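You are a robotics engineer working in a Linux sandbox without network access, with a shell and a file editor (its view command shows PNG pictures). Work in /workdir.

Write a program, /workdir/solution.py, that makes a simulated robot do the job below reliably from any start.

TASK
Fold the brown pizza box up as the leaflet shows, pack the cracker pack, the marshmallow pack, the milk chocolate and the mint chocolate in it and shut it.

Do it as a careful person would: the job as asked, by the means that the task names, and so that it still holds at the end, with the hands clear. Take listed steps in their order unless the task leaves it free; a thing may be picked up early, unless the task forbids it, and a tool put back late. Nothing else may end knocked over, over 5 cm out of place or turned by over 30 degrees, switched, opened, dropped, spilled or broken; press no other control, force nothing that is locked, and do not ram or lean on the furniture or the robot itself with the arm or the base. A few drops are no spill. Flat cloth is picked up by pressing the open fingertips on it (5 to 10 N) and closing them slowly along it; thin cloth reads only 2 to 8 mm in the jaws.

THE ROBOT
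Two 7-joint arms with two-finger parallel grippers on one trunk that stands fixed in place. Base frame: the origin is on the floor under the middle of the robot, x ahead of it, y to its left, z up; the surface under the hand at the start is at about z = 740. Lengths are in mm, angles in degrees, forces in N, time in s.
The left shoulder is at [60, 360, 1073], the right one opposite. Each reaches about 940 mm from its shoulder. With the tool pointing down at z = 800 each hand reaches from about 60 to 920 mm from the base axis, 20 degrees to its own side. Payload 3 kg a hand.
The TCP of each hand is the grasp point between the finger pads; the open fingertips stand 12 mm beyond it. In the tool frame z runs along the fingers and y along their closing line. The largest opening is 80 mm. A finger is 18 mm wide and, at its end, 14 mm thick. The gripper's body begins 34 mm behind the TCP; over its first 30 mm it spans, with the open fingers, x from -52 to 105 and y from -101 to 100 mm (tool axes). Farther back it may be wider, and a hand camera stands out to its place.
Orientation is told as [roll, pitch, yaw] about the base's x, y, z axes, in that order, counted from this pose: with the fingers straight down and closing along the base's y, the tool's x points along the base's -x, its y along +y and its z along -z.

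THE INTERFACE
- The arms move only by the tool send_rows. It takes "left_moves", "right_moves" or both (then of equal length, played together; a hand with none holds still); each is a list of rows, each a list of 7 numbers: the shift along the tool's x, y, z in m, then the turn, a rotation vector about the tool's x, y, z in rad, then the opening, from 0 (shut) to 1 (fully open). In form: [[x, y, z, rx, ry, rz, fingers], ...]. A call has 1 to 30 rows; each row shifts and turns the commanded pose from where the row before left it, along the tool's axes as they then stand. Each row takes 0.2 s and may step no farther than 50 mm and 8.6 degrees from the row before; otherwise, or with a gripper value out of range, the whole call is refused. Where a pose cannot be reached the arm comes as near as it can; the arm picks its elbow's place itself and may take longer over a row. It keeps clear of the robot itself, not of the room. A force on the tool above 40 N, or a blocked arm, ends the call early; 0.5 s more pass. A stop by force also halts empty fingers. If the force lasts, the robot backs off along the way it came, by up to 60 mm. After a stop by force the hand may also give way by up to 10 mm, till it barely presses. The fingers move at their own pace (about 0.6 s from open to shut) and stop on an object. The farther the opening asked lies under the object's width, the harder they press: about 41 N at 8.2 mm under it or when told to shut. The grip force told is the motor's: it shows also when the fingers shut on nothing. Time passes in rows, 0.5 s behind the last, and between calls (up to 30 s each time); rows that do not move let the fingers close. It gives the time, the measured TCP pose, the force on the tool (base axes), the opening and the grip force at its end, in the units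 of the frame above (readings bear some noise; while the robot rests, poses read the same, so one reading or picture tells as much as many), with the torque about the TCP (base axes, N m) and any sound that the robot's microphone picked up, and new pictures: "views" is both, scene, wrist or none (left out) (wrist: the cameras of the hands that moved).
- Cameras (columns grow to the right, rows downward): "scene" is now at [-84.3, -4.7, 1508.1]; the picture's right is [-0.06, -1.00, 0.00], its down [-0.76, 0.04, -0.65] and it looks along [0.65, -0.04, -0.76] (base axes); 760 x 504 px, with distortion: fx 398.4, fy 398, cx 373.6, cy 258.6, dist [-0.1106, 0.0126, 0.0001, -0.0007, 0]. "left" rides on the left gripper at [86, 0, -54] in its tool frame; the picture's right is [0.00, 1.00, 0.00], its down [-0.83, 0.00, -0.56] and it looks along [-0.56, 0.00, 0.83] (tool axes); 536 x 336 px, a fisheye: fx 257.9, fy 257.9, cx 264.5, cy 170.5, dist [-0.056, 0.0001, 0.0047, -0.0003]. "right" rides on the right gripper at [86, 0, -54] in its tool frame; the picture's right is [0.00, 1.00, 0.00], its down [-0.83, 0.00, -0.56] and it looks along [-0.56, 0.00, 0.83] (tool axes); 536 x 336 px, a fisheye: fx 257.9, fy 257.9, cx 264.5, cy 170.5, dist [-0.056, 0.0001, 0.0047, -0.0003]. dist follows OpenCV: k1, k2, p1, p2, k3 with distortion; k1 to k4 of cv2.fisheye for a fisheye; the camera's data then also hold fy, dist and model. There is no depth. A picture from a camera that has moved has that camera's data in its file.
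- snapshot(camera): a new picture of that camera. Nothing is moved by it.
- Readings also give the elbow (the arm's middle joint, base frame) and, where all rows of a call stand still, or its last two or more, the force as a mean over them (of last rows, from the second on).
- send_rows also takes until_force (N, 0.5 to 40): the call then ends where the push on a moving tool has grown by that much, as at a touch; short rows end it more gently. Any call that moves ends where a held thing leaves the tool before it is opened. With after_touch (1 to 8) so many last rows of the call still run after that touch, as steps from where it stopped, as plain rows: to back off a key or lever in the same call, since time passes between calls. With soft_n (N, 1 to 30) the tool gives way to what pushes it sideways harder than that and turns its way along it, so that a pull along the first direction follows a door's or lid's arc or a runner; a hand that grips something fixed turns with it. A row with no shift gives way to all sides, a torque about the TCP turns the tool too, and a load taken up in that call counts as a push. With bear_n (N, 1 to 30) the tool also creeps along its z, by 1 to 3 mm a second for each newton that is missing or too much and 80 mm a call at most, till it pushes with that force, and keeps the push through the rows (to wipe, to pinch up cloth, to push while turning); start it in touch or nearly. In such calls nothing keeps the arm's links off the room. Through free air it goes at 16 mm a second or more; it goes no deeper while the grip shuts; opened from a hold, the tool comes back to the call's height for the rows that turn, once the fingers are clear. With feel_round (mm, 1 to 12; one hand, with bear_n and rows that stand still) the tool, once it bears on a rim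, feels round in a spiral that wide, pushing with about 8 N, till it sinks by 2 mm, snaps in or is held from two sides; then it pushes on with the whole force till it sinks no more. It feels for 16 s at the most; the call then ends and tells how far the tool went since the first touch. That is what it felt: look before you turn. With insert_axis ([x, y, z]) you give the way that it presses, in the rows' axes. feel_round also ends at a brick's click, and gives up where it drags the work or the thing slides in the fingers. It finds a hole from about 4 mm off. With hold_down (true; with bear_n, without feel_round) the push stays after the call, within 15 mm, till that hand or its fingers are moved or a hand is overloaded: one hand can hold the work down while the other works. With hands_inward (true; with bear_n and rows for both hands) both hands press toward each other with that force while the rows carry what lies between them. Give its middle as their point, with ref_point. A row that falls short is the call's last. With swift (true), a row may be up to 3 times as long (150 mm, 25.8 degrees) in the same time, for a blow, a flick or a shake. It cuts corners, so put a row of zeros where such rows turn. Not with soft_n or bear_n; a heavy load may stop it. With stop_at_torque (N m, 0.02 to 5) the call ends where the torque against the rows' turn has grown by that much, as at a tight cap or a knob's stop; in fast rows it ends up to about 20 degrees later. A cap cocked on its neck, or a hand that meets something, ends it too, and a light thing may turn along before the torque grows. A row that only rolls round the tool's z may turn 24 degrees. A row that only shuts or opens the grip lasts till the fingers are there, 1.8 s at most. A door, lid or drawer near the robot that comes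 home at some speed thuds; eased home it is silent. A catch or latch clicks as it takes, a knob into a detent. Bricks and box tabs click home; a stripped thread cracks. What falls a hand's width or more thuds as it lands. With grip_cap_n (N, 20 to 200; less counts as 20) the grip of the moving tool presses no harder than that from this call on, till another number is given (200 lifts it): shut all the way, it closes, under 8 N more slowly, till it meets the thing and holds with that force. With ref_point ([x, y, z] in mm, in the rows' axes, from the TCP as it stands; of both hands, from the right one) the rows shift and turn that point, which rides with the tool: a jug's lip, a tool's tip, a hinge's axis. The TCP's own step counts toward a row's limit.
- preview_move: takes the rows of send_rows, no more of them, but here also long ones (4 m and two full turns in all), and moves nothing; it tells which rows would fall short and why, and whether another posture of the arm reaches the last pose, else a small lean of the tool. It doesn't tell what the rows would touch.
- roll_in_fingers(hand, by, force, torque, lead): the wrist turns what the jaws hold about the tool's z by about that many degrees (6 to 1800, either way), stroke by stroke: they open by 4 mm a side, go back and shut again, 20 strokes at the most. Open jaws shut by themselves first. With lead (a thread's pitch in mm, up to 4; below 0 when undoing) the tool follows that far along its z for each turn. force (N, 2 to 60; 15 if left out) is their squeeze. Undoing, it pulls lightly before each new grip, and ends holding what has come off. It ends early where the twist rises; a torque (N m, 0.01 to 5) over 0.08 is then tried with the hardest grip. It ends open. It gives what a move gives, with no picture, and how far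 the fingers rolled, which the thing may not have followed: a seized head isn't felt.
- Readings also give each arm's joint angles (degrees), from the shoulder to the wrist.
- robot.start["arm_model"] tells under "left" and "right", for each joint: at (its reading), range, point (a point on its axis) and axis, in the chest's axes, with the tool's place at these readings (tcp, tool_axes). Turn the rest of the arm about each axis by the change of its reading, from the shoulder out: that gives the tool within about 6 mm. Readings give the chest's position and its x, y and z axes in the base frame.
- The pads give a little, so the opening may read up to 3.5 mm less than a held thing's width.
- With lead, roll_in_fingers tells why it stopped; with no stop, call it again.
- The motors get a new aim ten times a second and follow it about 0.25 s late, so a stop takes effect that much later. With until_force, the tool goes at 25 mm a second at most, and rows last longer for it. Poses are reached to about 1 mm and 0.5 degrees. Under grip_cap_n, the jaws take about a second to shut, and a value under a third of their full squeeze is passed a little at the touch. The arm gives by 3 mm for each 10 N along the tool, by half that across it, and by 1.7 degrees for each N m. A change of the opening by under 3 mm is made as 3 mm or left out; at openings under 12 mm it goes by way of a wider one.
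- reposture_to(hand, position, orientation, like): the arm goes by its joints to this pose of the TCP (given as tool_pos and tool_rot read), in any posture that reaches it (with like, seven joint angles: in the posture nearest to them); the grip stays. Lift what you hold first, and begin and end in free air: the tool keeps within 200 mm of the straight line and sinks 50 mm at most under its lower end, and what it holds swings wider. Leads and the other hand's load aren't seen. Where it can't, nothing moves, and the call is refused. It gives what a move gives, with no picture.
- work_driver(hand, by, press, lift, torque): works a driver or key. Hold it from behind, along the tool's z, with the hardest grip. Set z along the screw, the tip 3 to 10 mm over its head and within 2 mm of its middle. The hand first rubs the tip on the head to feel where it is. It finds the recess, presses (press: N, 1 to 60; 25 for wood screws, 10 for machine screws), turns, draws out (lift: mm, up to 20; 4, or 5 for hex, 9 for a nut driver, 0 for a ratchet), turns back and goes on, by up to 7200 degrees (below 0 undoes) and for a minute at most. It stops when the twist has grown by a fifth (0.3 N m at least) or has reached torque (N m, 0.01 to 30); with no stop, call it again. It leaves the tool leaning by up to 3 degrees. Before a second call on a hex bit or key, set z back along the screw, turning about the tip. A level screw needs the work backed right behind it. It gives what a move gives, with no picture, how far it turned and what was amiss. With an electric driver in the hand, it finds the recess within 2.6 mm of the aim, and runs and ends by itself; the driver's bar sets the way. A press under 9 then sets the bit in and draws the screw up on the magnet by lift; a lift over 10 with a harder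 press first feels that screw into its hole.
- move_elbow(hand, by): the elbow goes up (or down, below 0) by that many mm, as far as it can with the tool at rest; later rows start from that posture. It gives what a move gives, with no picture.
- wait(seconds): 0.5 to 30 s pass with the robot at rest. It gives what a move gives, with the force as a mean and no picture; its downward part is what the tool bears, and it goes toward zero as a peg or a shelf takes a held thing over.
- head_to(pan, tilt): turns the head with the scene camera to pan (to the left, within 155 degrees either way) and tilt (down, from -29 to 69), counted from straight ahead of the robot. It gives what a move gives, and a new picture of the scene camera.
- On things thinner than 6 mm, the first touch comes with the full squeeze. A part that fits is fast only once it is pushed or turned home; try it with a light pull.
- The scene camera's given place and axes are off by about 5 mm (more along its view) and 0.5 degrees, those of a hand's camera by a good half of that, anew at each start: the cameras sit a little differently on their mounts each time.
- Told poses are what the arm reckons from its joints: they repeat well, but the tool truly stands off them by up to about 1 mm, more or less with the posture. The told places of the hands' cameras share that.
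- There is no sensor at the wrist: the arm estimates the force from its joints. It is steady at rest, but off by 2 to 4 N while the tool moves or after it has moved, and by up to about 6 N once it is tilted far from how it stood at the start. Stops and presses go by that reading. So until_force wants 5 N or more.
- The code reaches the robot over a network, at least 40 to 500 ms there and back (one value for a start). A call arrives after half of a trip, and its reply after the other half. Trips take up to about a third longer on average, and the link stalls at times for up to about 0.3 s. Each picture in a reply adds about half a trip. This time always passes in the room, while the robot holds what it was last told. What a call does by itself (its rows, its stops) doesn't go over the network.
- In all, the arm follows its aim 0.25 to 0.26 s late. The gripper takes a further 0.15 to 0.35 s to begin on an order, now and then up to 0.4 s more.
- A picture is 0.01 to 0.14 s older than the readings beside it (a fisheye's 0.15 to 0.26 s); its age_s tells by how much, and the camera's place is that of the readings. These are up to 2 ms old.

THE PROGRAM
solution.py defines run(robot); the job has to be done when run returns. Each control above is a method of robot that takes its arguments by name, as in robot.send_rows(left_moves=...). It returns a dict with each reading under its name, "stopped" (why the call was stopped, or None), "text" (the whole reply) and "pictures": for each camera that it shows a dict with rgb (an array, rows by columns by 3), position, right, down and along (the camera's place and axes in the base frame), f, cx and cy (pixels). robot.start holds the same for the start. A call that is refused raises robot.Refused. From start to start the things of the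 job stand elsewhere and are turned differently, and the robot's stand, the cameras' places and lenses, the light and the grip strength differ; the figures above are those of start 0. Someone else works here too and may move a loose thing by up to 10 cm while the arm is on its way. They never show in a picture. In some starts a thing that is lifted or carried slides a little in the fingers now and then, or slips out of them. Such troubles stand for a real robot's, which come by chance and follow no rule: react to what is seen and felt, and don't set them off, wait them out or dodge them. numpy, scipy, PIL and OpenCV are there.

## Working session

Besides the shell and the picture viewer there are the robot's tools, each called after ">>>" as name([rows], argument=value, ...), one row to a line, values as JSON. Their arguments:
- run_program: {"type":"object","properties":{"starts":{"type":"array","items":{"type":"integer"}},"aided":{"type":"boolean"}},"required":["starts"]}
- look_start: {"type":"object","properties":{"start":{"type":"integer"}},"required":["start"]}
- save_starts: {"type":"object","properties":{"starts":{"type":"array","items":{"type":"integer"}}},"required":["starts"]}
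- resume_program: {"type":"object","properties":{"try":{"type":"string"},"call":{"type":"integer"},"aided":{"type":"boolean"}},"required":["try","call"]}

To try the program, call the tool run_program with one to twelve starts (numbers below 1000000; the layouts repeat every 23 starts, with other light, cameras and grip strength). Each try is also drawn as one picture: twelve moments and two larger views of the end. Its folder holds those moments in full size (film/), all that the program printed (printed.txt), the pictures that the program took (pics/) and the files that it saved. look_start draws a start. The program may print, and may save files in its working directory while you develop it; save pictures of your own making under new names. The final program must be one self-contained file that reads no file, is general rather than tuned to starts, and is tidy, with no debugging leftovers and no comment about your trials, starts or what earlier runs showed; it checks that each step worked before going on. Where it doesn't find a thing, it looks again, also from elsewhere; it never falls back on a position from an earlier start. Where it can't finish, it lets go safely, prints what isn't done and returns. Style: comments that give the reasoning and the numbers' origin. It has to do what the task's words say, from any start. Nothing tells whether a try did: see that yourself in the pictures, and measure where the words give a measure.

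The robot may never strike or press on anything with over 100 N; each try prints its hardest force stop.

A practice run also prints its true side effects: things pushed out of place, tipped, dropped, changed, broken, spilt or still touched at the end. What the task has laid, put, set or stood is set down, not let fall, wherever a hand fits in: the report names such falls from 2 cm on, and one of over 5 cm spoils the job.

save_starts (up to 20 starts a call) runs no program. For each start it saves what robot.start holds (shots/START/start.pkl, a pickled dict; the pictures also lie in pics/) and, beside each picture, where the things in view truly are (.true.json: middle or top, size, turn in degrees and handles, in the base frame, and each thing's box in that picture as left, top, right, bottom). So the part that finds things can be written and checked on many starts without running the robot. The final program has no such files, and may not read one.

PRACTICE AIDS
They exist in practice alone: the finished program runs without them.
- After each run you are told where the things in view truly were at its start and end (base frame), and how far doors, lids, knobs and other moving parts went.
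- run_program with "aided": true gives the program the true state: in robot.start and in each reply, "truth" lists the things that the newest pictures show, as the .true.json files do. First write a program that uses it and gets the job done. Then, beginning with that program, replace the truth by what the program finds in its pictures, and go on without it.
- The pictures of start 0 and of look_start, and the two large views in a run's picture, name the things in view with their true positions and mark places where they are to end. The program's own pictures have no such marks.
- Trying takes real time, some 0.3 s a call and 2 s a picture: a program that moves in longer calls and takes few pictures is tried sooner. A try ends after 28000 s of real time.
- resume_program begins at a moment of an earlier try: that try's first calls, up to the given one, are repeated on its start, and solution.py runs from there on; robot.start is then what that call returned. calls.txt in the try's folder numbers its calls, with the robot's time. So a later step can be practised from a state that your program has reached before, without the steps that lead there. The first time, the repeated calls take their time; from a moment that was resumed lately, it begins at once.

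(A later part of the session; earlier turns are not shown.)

View /tmp/b.png

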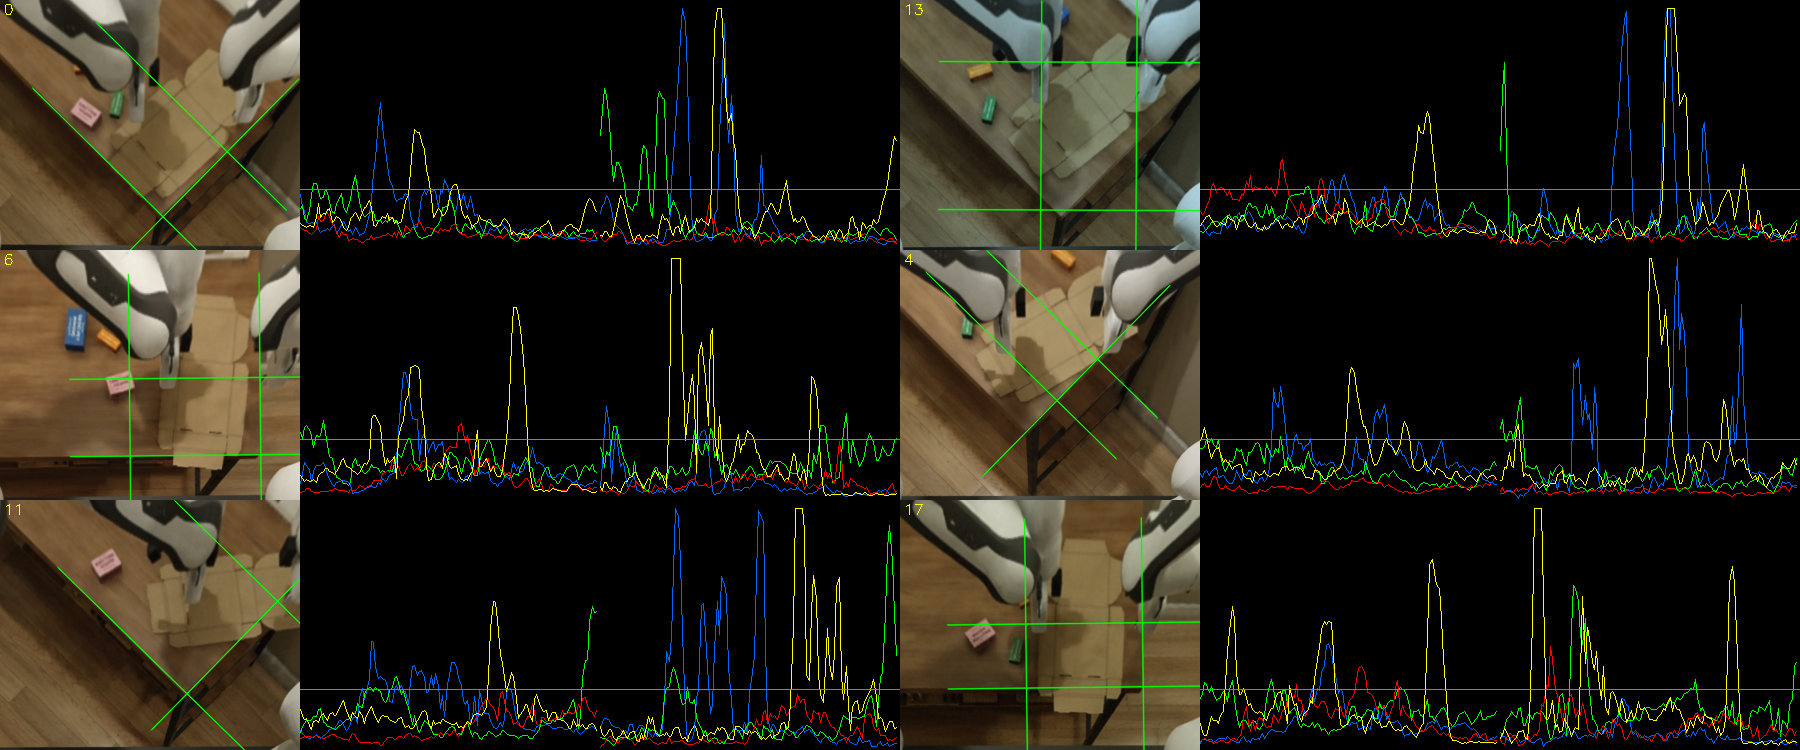

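```bash
cd /workdir; ls; ls dev; wc -l dev/*.py
```

```text
dev
pics
runs
shots
solution.py
start0
cal043.pkl
dr.py
dry.py
e1.py
e10.py
e11.py
e12.py
e13.py
e14.py
e15.py
e16.py
e17.py
e18.py
e19.py
e2.py
e20.py
e21.py
e22.py
e23.py
e24.py
e3.py
e4.py
e5.py
e6.py
e7.py
e8.py
e9.py
k1.py
k2.py
k3.py
kin.py
lib0.py
lib1.py
lib2.py
mont.py
p0.py
p1.py
p1b.py
top.py
viz.py
vt.py
   15 dev/dr.py
   43 dev/dry.py
   21 dev/e1.py
   18 dev/e10.py
   14 dev/e11.py
   22 dev/e12.py
    8 dev/e13.py
   22 dev/e14.py
   14 dev/e15.py
   33 dev/e16.py
   12 dev/e17.py
   18 dev/e18.py
   19 dev/e19.py
   17 dev/e2.py
    4 dev/e20.py
   13 dev/e21.py
   27 dev/e22.py
   49 dev/e23.py
   10 dev/e24.py
   31 dev/e3.py
   19 dev/e4.py
   37 dev/e5.py
   42 dev/e6.py
   36 dev/e7.py
   37 dev/e8.py
    9 dev/e9.py
   23 dev/k1.py
   17 dev/k2.py
   26 dev/k3.py
   54 dev/kin.py
   85 dev/lib0.py
  138 dev/lib1.py
   91 dev/lib2.py
   22 dev/mont.py
   63 dev/p0.py
  269 dev/p1.py
   96 dev/p1b.py
   12 dev/top.py
   34 dev/viz.py
   19 dev/vt.py
 1539 total
```

```bash
cd /workdir; cat dev/p0.py dev/p1.py dev/p1b.py
```

```text
"""Folds a flat pizza box blank, packs four packs into it and shuts it.

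Lengths are in mm, angles in degrees, forces in N.  The "box frame" has its origin on the table under
the middle of the box's floor, x to the box's right, y toward the lid and z up.
"""
import math

import cv2
import numpy as np
from scipy.optimize import least_squares
from scipy.spatial.transform import Rotation

X, Y, Z = np.eye(3)
HANDS = ('left', 'right')
SIDE = {'left': -1, 'right': 1}     # sign of the box's x on which each hand works


class Trouble(Exception):
    """A step did not come out as it should."""


def vec(*values):
    return np.array(values, float)


def unit(v):
    return v / np.linalg.norm(v, axis=-1, keepdims=True)


def sin(deg):
    return np.sin(np.radians(deg))


def cos(deg):
    return np.cos(np.radians(deg))


def turn(axis, deg):
    return Rotation.from_rotvec(axis * math.radians(deg)).as_matrix()


def wrap(deg, period=360):
    return (deg + period / 2) % period - period / 2


class Frame:
    """An upright frame on the table: its origin and the direction of its x axis."""

    def __init__(self, x, y, z, yaw):
        self.origin, self.yaw, self.axes = vec(x, y, z), yaw, turn(Z, yaw)

    def out(self, points):
        return self.origin + np.asarray(points, float) @ self.axes.T

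    def into(self, points):
        return (np.asarray(points, float) - self.origin) @ self.axes

    def moved(self, dx, dy, dyaw):
        return Frame(*self.out((dx, dy, 0)), self.yaw + dyaw)

    def toward(self, other, share):
        return Frame(*self.origin + share * (other.origin - self.origin), self.yaw + share * wrap(other.yaw - self.yaw))


# ---------------------------------------------------------------------------------------------------
# The blank.  All figures were measured on rectified pictures of it.  The card is 3 mm thick and folds
# about its middle plane.
# ---------------------------------------------------------------------------------------------------
HALF = 1.5
FLOOR_X, FLOOR_Y, WALL = 79, 84, 47.5
TIP_Y = -184                        # free edge of the inner wall, between its two tabs
BACK, LID, LID_X, RIM = 49, 159, 74.5, 40     # back wall, lid length and half width, wings' and flap's width
LID_Y, FLAP_Y = FLOOR_Y + BACK, FLOOR_Y + BACK + LID


def both_sides(half):
    return half + [(-x, y) for x, y in half[::-1]]


def make_panels():
    """name: (kind of fold, parent, point on the crease, direction away from the parent, convex outline)"""
    panels = {
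        'floor': (None, None, (0, 0), Y, both_sides([(79, -84), (79, 84)])),
        'front': ('front', 'floor', (0, -84), -Y, both_sides([(79.5, -131.5), (79.5, -84)])),
        'top': ('top', 'front', (0, -131.5), -Y, both_sides([(77, -138.5), (77, -131.5)])),
        'inner': ('inner', 'top', (0, -138.5), -Y, both_sides([(75, TIP_Y), (75, -138.5)])),
        'back': ('back', 'floor', (0, 84), Y, both_sides([(79.5, 84), (79.5, LID_Y)])),
        'lid': ('lid', 'back', (0, LID_Y), Y, both_sides([(LID_X, LID_Y), (LID_X, FLAP_Y)])),
        'flap': ('flap', 'lid', (0, FLAP_Y), Y, both_sides([(69, FLAP_Y), (58, FLAP_Y + RIM)]))}
    wing = [(7, 0), (9, 10), (17, 20), (30, 31), (51, 40), (137, 40), (152, 0)]
    for hand, k in SIDE.items():
        def mirrored(outline):
            return [(k * x, y) for x, y in outline]
        side = hand + ' side'
        panels[side] = (side, 'floor', (k * 79, 0), k * X, mirrored([(79, -81), (126.5, -81), (126.5, 81), (79, 81)]))
        for end, e, y in ((' front ear', -1, -81), (' back ear', 1, 81)):
            panels[hand + end] = (hand + end, side, (0, y), e * Y, mirrored(
                [(82, y), (125, y), (125, e * 119 - 1), (116, e * 138.5 - 1), (82, e * 138.5 - 1)]))
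        panels[hand + ' tab'] = (None, 'inner', (0, 0), Y, mirrored([(26, -187), (60, -187), (60, TIP_Y), (26, TIP_Y)]))
        panels[hand + ' wing'] = (hand + ' wing', 'lid', (k * LID_X, 0), k * X,
                                  mirrored([(LID_X + r, LID_Y + d) for d, r in wing]))
    return panels


PANELS = make_panels()
# Creases show as dark lines while both their panels lie flat: (the outer panel, from, to).
CREASES = [('front', (-72, -84), (72, -84)), ('back', (-72, 84), (72, 84)), ('lid', (-68, LID_Y), (68, LID_Y)),
           ('flap', (-62, FLAP_Y), (62, FLAP_Y))]
CREASES += [(hand + part, (k * x, y0), (k * x, y1)) for hand, k in SIDE.items()
            for part, x, y0, y1 in ((' side', FLOOR_X, -72, 76), (' wing', LID_X, 150, 278))]


def fold_up(folds):
    """Where each panel's flat coordinates lie in the box frame, as (R, t), for these crease angles."""
    places = {}
    for name, (_, parent, point, away, _) in PANELS.items():
        R, t = places.get(parent, (np.eye(3), HALF * Z))
        Q, point = turn(np.cross(away, Z), folds.get(name, 0)), vec(*point, 0)
        places[name] = R @ Q, t + R @ (point - Q @ point)
    return places


def spaced(a, b, step=6):
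    """Points along the line from a to b, clear of its ends, and its direction."""
    a, b = np.array(a, float), np.array(b, float)
    n = int(np.linalg.norm(b - a) / step)
    return [(a + (b - a) * (i + 1) / (n + 1), unit(b - a)) for i in range(n)]


def make_marks():
    """Sample points on both faces' edges of every panel, and on the creases."""
    marks = []
    for index, panel in enumerate(PANELS.values()):
        outline = panel[4]
        for a, b in zip(outline, outline[1:] + outline[:1]):
            marks += [(index, p, d, False) for z in (-HALF, HALF) for p, d in spaced((*a, z), (*b, z))]
    for name, a, b in CREASES:
        marks += [(list(PANELS).index(name), p, d, True) for p, d in spaced((*a, HALF), (*b, HALF))]
    return [np.array(column) for column in zip(*marks)]


MARK_PANEL, MARK_POINT, MARK_ALONG, MARK_CREASE = make_marks()


def mark_places(places, which=slice(None), shift=0.0):
    R, t = (np.array(part)[MARK_PANEL[which]] for part in zip(*places.values()))
    return np.einsum('nij,nj->ni', R, MARK_POINT[which] + shift * MARK_ALONG[which]) + t


def shadow(eye, points, z=0.0):
    """Where the rays from the eye through the points meet the level z."""
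    return eye + (points - eye) * ((z - eye[2]) / (points[..., 2:] - eye[2]))


def visible_marks(eye, places):
    """The marks to be seen from the eye (box frame).  Card that lies flat is bright and raised card is dark,
    so these are the rim of the flat card that is not hidden, and the creases in it.  Gives their numbers,
    their shadows on the table and their outward normals there."""
    origin, scale = vec(-450, -450), 2
    lying, raised = (np.zeros((1050 * scale, 900 * scale), np.uint8) for _ in range(2))
    flat = np.array([R[2, 2] > cos(5) for R, _ in places.values()])
    for (R, t), panel, lies in zip(places.values(), PANELS.values(), flat):
        corners = np.array([(x, y, z) for x, y in panel[4] for z in (-HALF, HALF)]) @ R.T + t
        hull = cv2.convexHull(np.round((shadow(eye, corners)[:, :2] - origin) * scale * 16).astype(np.int32))
        cv2.fillConvexPoly(lying if lies else raised, hull, 1, shift=4)
    spots = shadow(eye, mark_places(places))
    normals = np.cross(unit(shadow(eye, mark_places(places, shift=1.0)) - spots + 1e-9 * X), Z)

    def bright(distance):
        u, v = np.round(((spots + distance * normals)[:, :2] - origin) * scale).astype(int).T
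        u, v = u.clip(0, lying.shape[1] - 1), v.clip(0, lying.shape[0] - 1)
        return lying[v, u] > raised[v, u]

    normals[bright(3)] *= -1
    rim = bright(-4) & bright(-1.2) & ~(bright(0.8) | bright(3) | bright(6)) & ~MARK_CREASE
    crease = MARK_CREASE & flat[MARK_PANEL] & bright(-5) & bright(0) & bright(5)
    which = np.flatnonzero(rim | crease)
    return which, spots[which], normals[which]


# ---------------------------------------------------------------------------------------------------
# Pictures
# ---------------------------------------------------------------------------------------------------
class View:
    """A picture with its camera.  mount corrects the told place: a shift (mm) and a turn (degrees)."""

    def __init__(self, name, picture, mount):
        self.name, self.picture = name, picture
        self.told_axes = Rotation.from_matrix(np.array([picture[k] for k in ('right', 'down', 'along')]).T).as_matrix()
        self.remount(mount)
        self.logs = np.log(cv2.GaussianBlur(np.asarray(picture['rgb'], np.float32), (0, 0), 0.7) + 4)
        r, g, b = np.moveaxis(self.logs, 2, 0)
        # Card is lighter and yellower than wood.  Green set against this mix of red and blue stays the
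        # same in shade and under glare; its weight makes hue and lightness count about alike.
        self.card = g + 4 * (g - 0.65 * r - 0.35 * b)
        self.light = (r + g) / 2
        # The hands, the leaflet and glare are far less brown than wood and card: they count as unseen.
        brown = cv2.GaussianBlur(r - b, (0, 0), 1.2)
        self.card[brown < np.percentile(brown, 75) - 0.5] = math.nan

    def remount(self, mount):
        self.eye = np.array(self.picture['position']) + self.told_axes @ mount[:3]
        self.axes = self.told_axes @ Rotation.from_rotvec(np.radians(mount[3:])).as_matrix()

    def project(self, points):
        x, y, z = np.moveaxis((points - self.eye) @ self.axes, -1, 0)
        c, k = self.picture, self.picture['dist']
        if c['model'] == 'fisheye':
            r = np.hypot(x, y) + 1e-9
            t = np.arctan2(r, z)
            s = t * np.polyval([k[3], k[2], k[1], k[0], 1], t * t) / r
            u, v, seen = x * s, y * s, t < 1.02      # the picture's round rim lies at about 1.05 rad
        else:
            a, b = x / np.maximum(z, 1), y / np.maximum(z, 1)
            r2 = a * a + b * b
            s = np.polyval([k[4], k[1], k[0], 1], r2)
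            u = a * s + 2 * k[2] * a * b + k[3] * (r2 + 2 * a * a)
            v = b * s + k[2] * (r2 + 2 * b * b) + 2 * k[3] * a * b
            seen = r2 < 2
        return np.where(seen[..., None], np.stack([c['f'] * u + c['cx'], c['fy'] * v + c['cy']], -1), -9.0)

    def sample(self, image, points):
        """The image's values at a 2-D array of points; NaN outside the picture."""
        uv = self.project(points).astype(np.float32)
        return cv2.remap(image, uv[..., 0], uv[..., 1], cv2.INTER_LINEAR, borderValue=(math.nan,) * 4)


def grid(frame, xs, ys, z=0.0):
    x, y = np.meshgrid(xs, ys)
    return frame.out(np.stack([x, y, np.full(x.shape, float(z))], -1))


def slopes(image, blur, soft):
    """The image's gradient, scaled so that any edge well above soft counts about 1."""
    image = cv2.GaussianBlur(image, (0, 0), blur)
    g = np.nan_to_num(np.stack(np.gradient(image)[::-1], -1))
    return (g / (np.linalg.norm(g, axis=-1, keepdims=True) + soft)).astype(np.float32)


def search_box(views, frame, folds, reach, turns):
    """The frame within reach of the given one at which the box's outline best follows the edges in the views."""
    cell, radius = 3, 130                       # mm per cell; cells to the farthest point of the outline
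    span = np.arange(-radius - reach // cell, radius + reach // cell + 1) * cell
    maps = [slopes(v.sample(v.card, grid(frame, span, span)), 1.2, 0.04) for v in views]
    outlines = [visible_marks(frame.into(v.eye), fold_up(folds)) for v in views]
    best = -1, frame
    for angle in turns:
        score = 0
        for edges, (which, spots, normals) in zip(maps, outlines):
            keep, R = ~MARK_CREASE[which], turn(Z, angle)
            u, v = (np.round(spots[keep] @ R.T / cell).astype(int)[:, :2] + radius).clip(0, 2 * radius).T
            pattern = np.zeros((2 * radius + 1, 2 * radius + 1, 2), np.float32)
            pattern[v, u] = -(normals[keep] @ R.T)[:, :2] / keep.sum()
            score = score + cv2.matchTemplate(edges, pattern, cv2.TM_CCORR) / len(views)
        row, column = np.unravel_index(score.argmax(), score.shape)
        if score.max() > best[0]:
            best = score.max(), frame.moved(span[column + radius], span[row + radius], angle)
    return best[1]


def find_edges(view, frame, folds, reach):
    """Looks across each visible mark, up to reach mm either way, for the card's edge or the crease's line."""
    which, spots, normals = visible_marks(frame.into(view.eye), fold_up(folds))
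    step, arm = 0.5, 5                          # an edge is compared 2.5 mm to either side, a line 4 mm
    offsets = np.arange(-reach - 8 * step, reach + 8.5 * step, step)
    across = spots[:, None] + offsets[None, :, None] * normals[:, None]
    strips = [frame.out(across + side * np.cross(normals, Z)[:, None]) for side in (-2, 0, 2)]
    card, light = (np.mean([view.sample(image, s) for s in strips], 0) for image in (view.card, view.light))
    n = len(offsets)

    def at(profile, shift):
        return profile[:, 8 + shift:n - 8 + shift]

    edge = sum(at(card, -k) - at(card, k) for k in range(1, arm + 1)) / arm
    line = (at(light, -8) + at(light, 8)) / 2 - (at(light, -2) + at(light, 0) + at(light, 2)) / 3
    # Scaled by the least contrast that stands out from the grain of wood and card.
    strength = np.where(MARK_CREASE[which, None], line / 0.025, edge / 0.15)
    inside = np.isfinite(strength).all(1)
    strength = np.nan_to_num(strength)
    peak = strength.argmax(1).clip(1, strength.shape[1] - 2)
    a, b, c = (strength[np.arange(len(peak)), peak + k] for k in (-1, 0, 1))
    found = inside & (b > 1) & (b >= a) & (b >= c)
    offset = offsets[8 + peak] + step * (a - c) / (2 * (a - 2 * b + c) - 1e-9)
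    # The card's cut face is darker than its top, so a lower edge shows 0.5 mm too far in, an upper one too far out.
    offset -= np.where(MARK_CREASE[which], 0, MARK_POINT[which, 2] / 3)
    points = frame.out(spots + offset[:, None] * normals)[found]
    normals = normals[found] @ frame.axes.T
    pixels = np.linalg.norm(view.project(points + normals) - view.project(points), axis=1)
    return dict(which=which[found], rays=(points - view.eye) @ view.axes, normals=normals,
                weight=pixels.clip(0, 1.2), expected=which[inside])


def fit_box(views, frame, folds, free=(), mounts=None, reach=7):
    """Fits the box's place, the crease angles named in free and, if given, the cameras' mounts to the views.
    Gives the frame, the folds, and for each panel how many marks were met and how many were in view."""
    folds, names = dict(folds), list(mounts or ())
    mount_error = vec(3, 3, 3, 0.3, 0.3, 0.3)       # of a hand's camera, by the robot's data sheet

    def unpack(p):
        for i, name in enumerate(names):
            mounts[name] = p[3 + len(free) + 6 * i:][:6].copy()
        for view in views:
            if view.name in names:
                view.remount(mounts[view.name])
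        return frame.moved(*p[:3]), {**folds, **dict(zip(free, p[3:]))}

    def misses(p):
        place, angles = unpack(p)
        places, z = fold_up(angles), frame.origin[2]
        return [e['weight'] * np.sum(e['normals'] * (shadow(v.eye, place.out(mark_places(places, e['which'])), z)
                                                     - shadow(v.eye, v.eye + e['rays'] @ v.axes.T, z)), 1)
                for v, e in zip(views, edges)]

    def residuals(p):
        # The weak pull toward the last values keeps what the views do not show from running off.
        return np.concatenate(misses(p) + [0.02 * (p - start)] + [mounts[n] / mount_error for n in names])

    for width in (reach, reach / 2 + 1, 3, 2.5):
        edges = [find_edges(view, frame, folds, width) for view in views]
        start = np.concatenate([np.zeros(3), [folds.get(n, 0) for n in free]] + [mounts[n] for n in names])
        p = least_squares(residuals, start, loss='cauchy', f_scale=width / 5, x_scale='jac', max_nfev=10).x
        met = np.concatenate([e['which'][abs(miss) < 1.2] for e, miss in zip(edges, misses(p))])
        frame, folds = unpack(p)
    counts = [np.bincount(MARK_PANEL[marks], minlength=len(PANELS))
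              for marks in (met, np.concatenate([e['expected'] for e in edges]))]
    return frame, folds, dict(zip(PANELS, zip(*counts)))


def share_met(counts, names=PANELS):
    met, expected = np.sum([counts[name] for name in names], 0)
    return met / max(expected, 8)


def card_colour(view, frame):
    """The card's log colour in this camera, which takes out its colour cast."""
    logs = view.sample(view.logs, grid(frame, np.arange(-70, 71, 5), np.arange(-120, 280, 5), 2 * HALF))
    return np.nanmedian(logs.reshape(-1, 3), axis=0)


# Length, width and height, measured on the pictures.
PACKS = {'cracker pack': (105, 55, 22), 'marshmallow pack': (75, 52, 24),
         'milk chocolate': (70, 30, 16), 'mint chocolate': (70, 30, 16)}


def pack_mask(name, logs):
    """Where log colours, taken against the card's, are the pack's.  Each bound lies halfway between the
    pack's colour and the nearest of wood, card, paper and glare."""
    r, g, b = np.moveaxis(logs, 2, 0)
    red, yellow = r - g, g - b
    if name == 'cracker pack':
        return (red < -0.28) & (yellow < -0.42)
    if name == 'marshmallow pack':
        return (red - yellow > 0.3) & (red > -0.04) & (yellow < -0.12) & (r > np.nanmedian(r) - 0.7)
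    if name == 'mint chocolate':
        return (red < -0.25) & (yellow - red > 0.2)
    # Wood in deep shade has the orange pack's hue, but is dark.
    return (yellow + 0.55 * (r - np.nanmedian(r)) > 0.42) & (red > 0.08) & (yellow > 0.1)


def find_pack(view, card, name, around, reach, cell=1.0):
    """The frame (x along its length) of the pack that lies on the level of around, within reach; else None."""
    length, width, height = PACKS[name]
    span = np.arange(-reach, reach + cell, cell)
    points = grid(around, span, span, height)
    logs = view.sample(view.logs, points) - card
    if not np.isfinite(logs).any():
        return None
    mask = cv2.morphologyEx(pack_mask(name, logs).astype(np.uint8), cv2.MORPH_OPEN, np.ones((2, 2), np.uint8))
    size = int(9 / cell) | 1                    # bridges the lettering
    mask = cv2.morphologyEx(mask, cv2.MORPH_CLOSE, cv2.getStructuringElement(cv2.MORPH_ELLIPSE, (size, size)))
    best = 1, None
    for contour in cv2.findContours(mask, cv2.RETR_EXTERNAL, cv2.CHAIN_APPROX_NONE)[0]:
        if cv2.contourArea(cv2.convexHull(contour)) * cell ** 2 < 0.6 * length * width:
            continue
        rim = points[contour[:, 0, 1], contour[:, 0, 0]] - around.axes @ vec(cell / 2, cell / 2, 0)
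        _, _, angle = cv2.minAreaRect(rim[:, :2].astype(np.float32))
        for yaw in (angle, angle + 90):
            frame = Frame(*rim.mean(0)[:2], around.origin[2], yaw)
            local, eye = frame.into(rim)[:, :2], frame.into(view.eye)
            low, high, size = local.min(0), local.max(0), vec(length, width)
            # The sides that face the camera may show in the mask; the far edges are the top's own.
            near = np.where(eye[:2] < low, low, np.where(eye[:2] > high, high, eye[:2])) - eye[:2]
            sides = abs(near) * height / eye[2]
            extra = high - low + cell - size
            misfit = np.max(np.maximum(-extra, extra - sides) / (4 + 2 * cell + 0.05 * size))
            middle = (low + high) / 2 + np.sign(near) * extra.clip(0, sides) / 2
            if misfit < best[0]:
                best = misfit, frame.moved(*middle, 0)
    return best[1]


def find_table(views, frame):
    """The edges of the table round the flat blank, as (a point on it, the inward normal) each."""
    cell, half = 2, 200
    span = np.arange(-half, half + 1) * cell
    points = grid(frame, span, span)
    blank = np.zeros(points.shape[:2], np.uint8)
    for panel in PANELS.values():
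        cv2.fillConvexPoly(blank, np.round(np.array(panel[4]) / cell + half).astype(np.int32), 1)
    maps = [view.sample(view.light, points) for view in views]
    for image in maps:
        image[cv2.dilate(blank, np.ones((7, 7), np.uint8)) > 0] = math.nan

    def lines(angle):
        """How clear a line there is across this direction, for each offset along it."""
        warp = cv2.getRotationMatrix2D((half, half), angle, 1)
        steps = [cv2.warpAffine(image, warp, blank.shape, borderValue=math.nan)[:-1] for image in maps]
        steps = np.array([np.pad(s[:, 4:] - s[:, :-4], ((0, 0), (2, 2))) for s in steps])
        # In pieces of 40 mm, since the floor beside an edge is now lighter, now darker than the top.
        pieces = abs(steps.reshape(len(maps), 20, 20, -1).mean(2)).clip(0, 0.4)
        seen = np.isfinite(pieces).sum(0)
        pieces = np.ma.masked_where(seen == 0, np.nansum(pieces, 0) / seen.clip(1))
        return np.where(pieces.count(0) >= 5, np.ma.median(pieces, 0).filled(0), 0)

    # All long lines in sight, of the top, its frame and the floor's boards, run along the table's edges.
    angle = max(np.arange(0, 90, 1.0), key=lambda a: np.sum(lines(a) ** 2) + np.sum(lines(a + 90) ** 2))
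    edges = []
    for direction in angle + np.arange(0, 360, 90):
        # The top itself is smooth, so its edge is the first clear line outward from the blank's floor.
        profile = lines(direction)[half + 40:half + 170]
        DBG.append(profile)
        clear = np.flatnonzero(profile > 0.1)
        if len(clear):
            offset = 40 + clear[0] + profile[clear[0]:clear[0] + 5].argmax()
            outward = frame.moved(0, 0, direction)
            edges.append((outward.out((offset * cell, 0, 0)), -outward.axes[:, 0]))
    return edges
```

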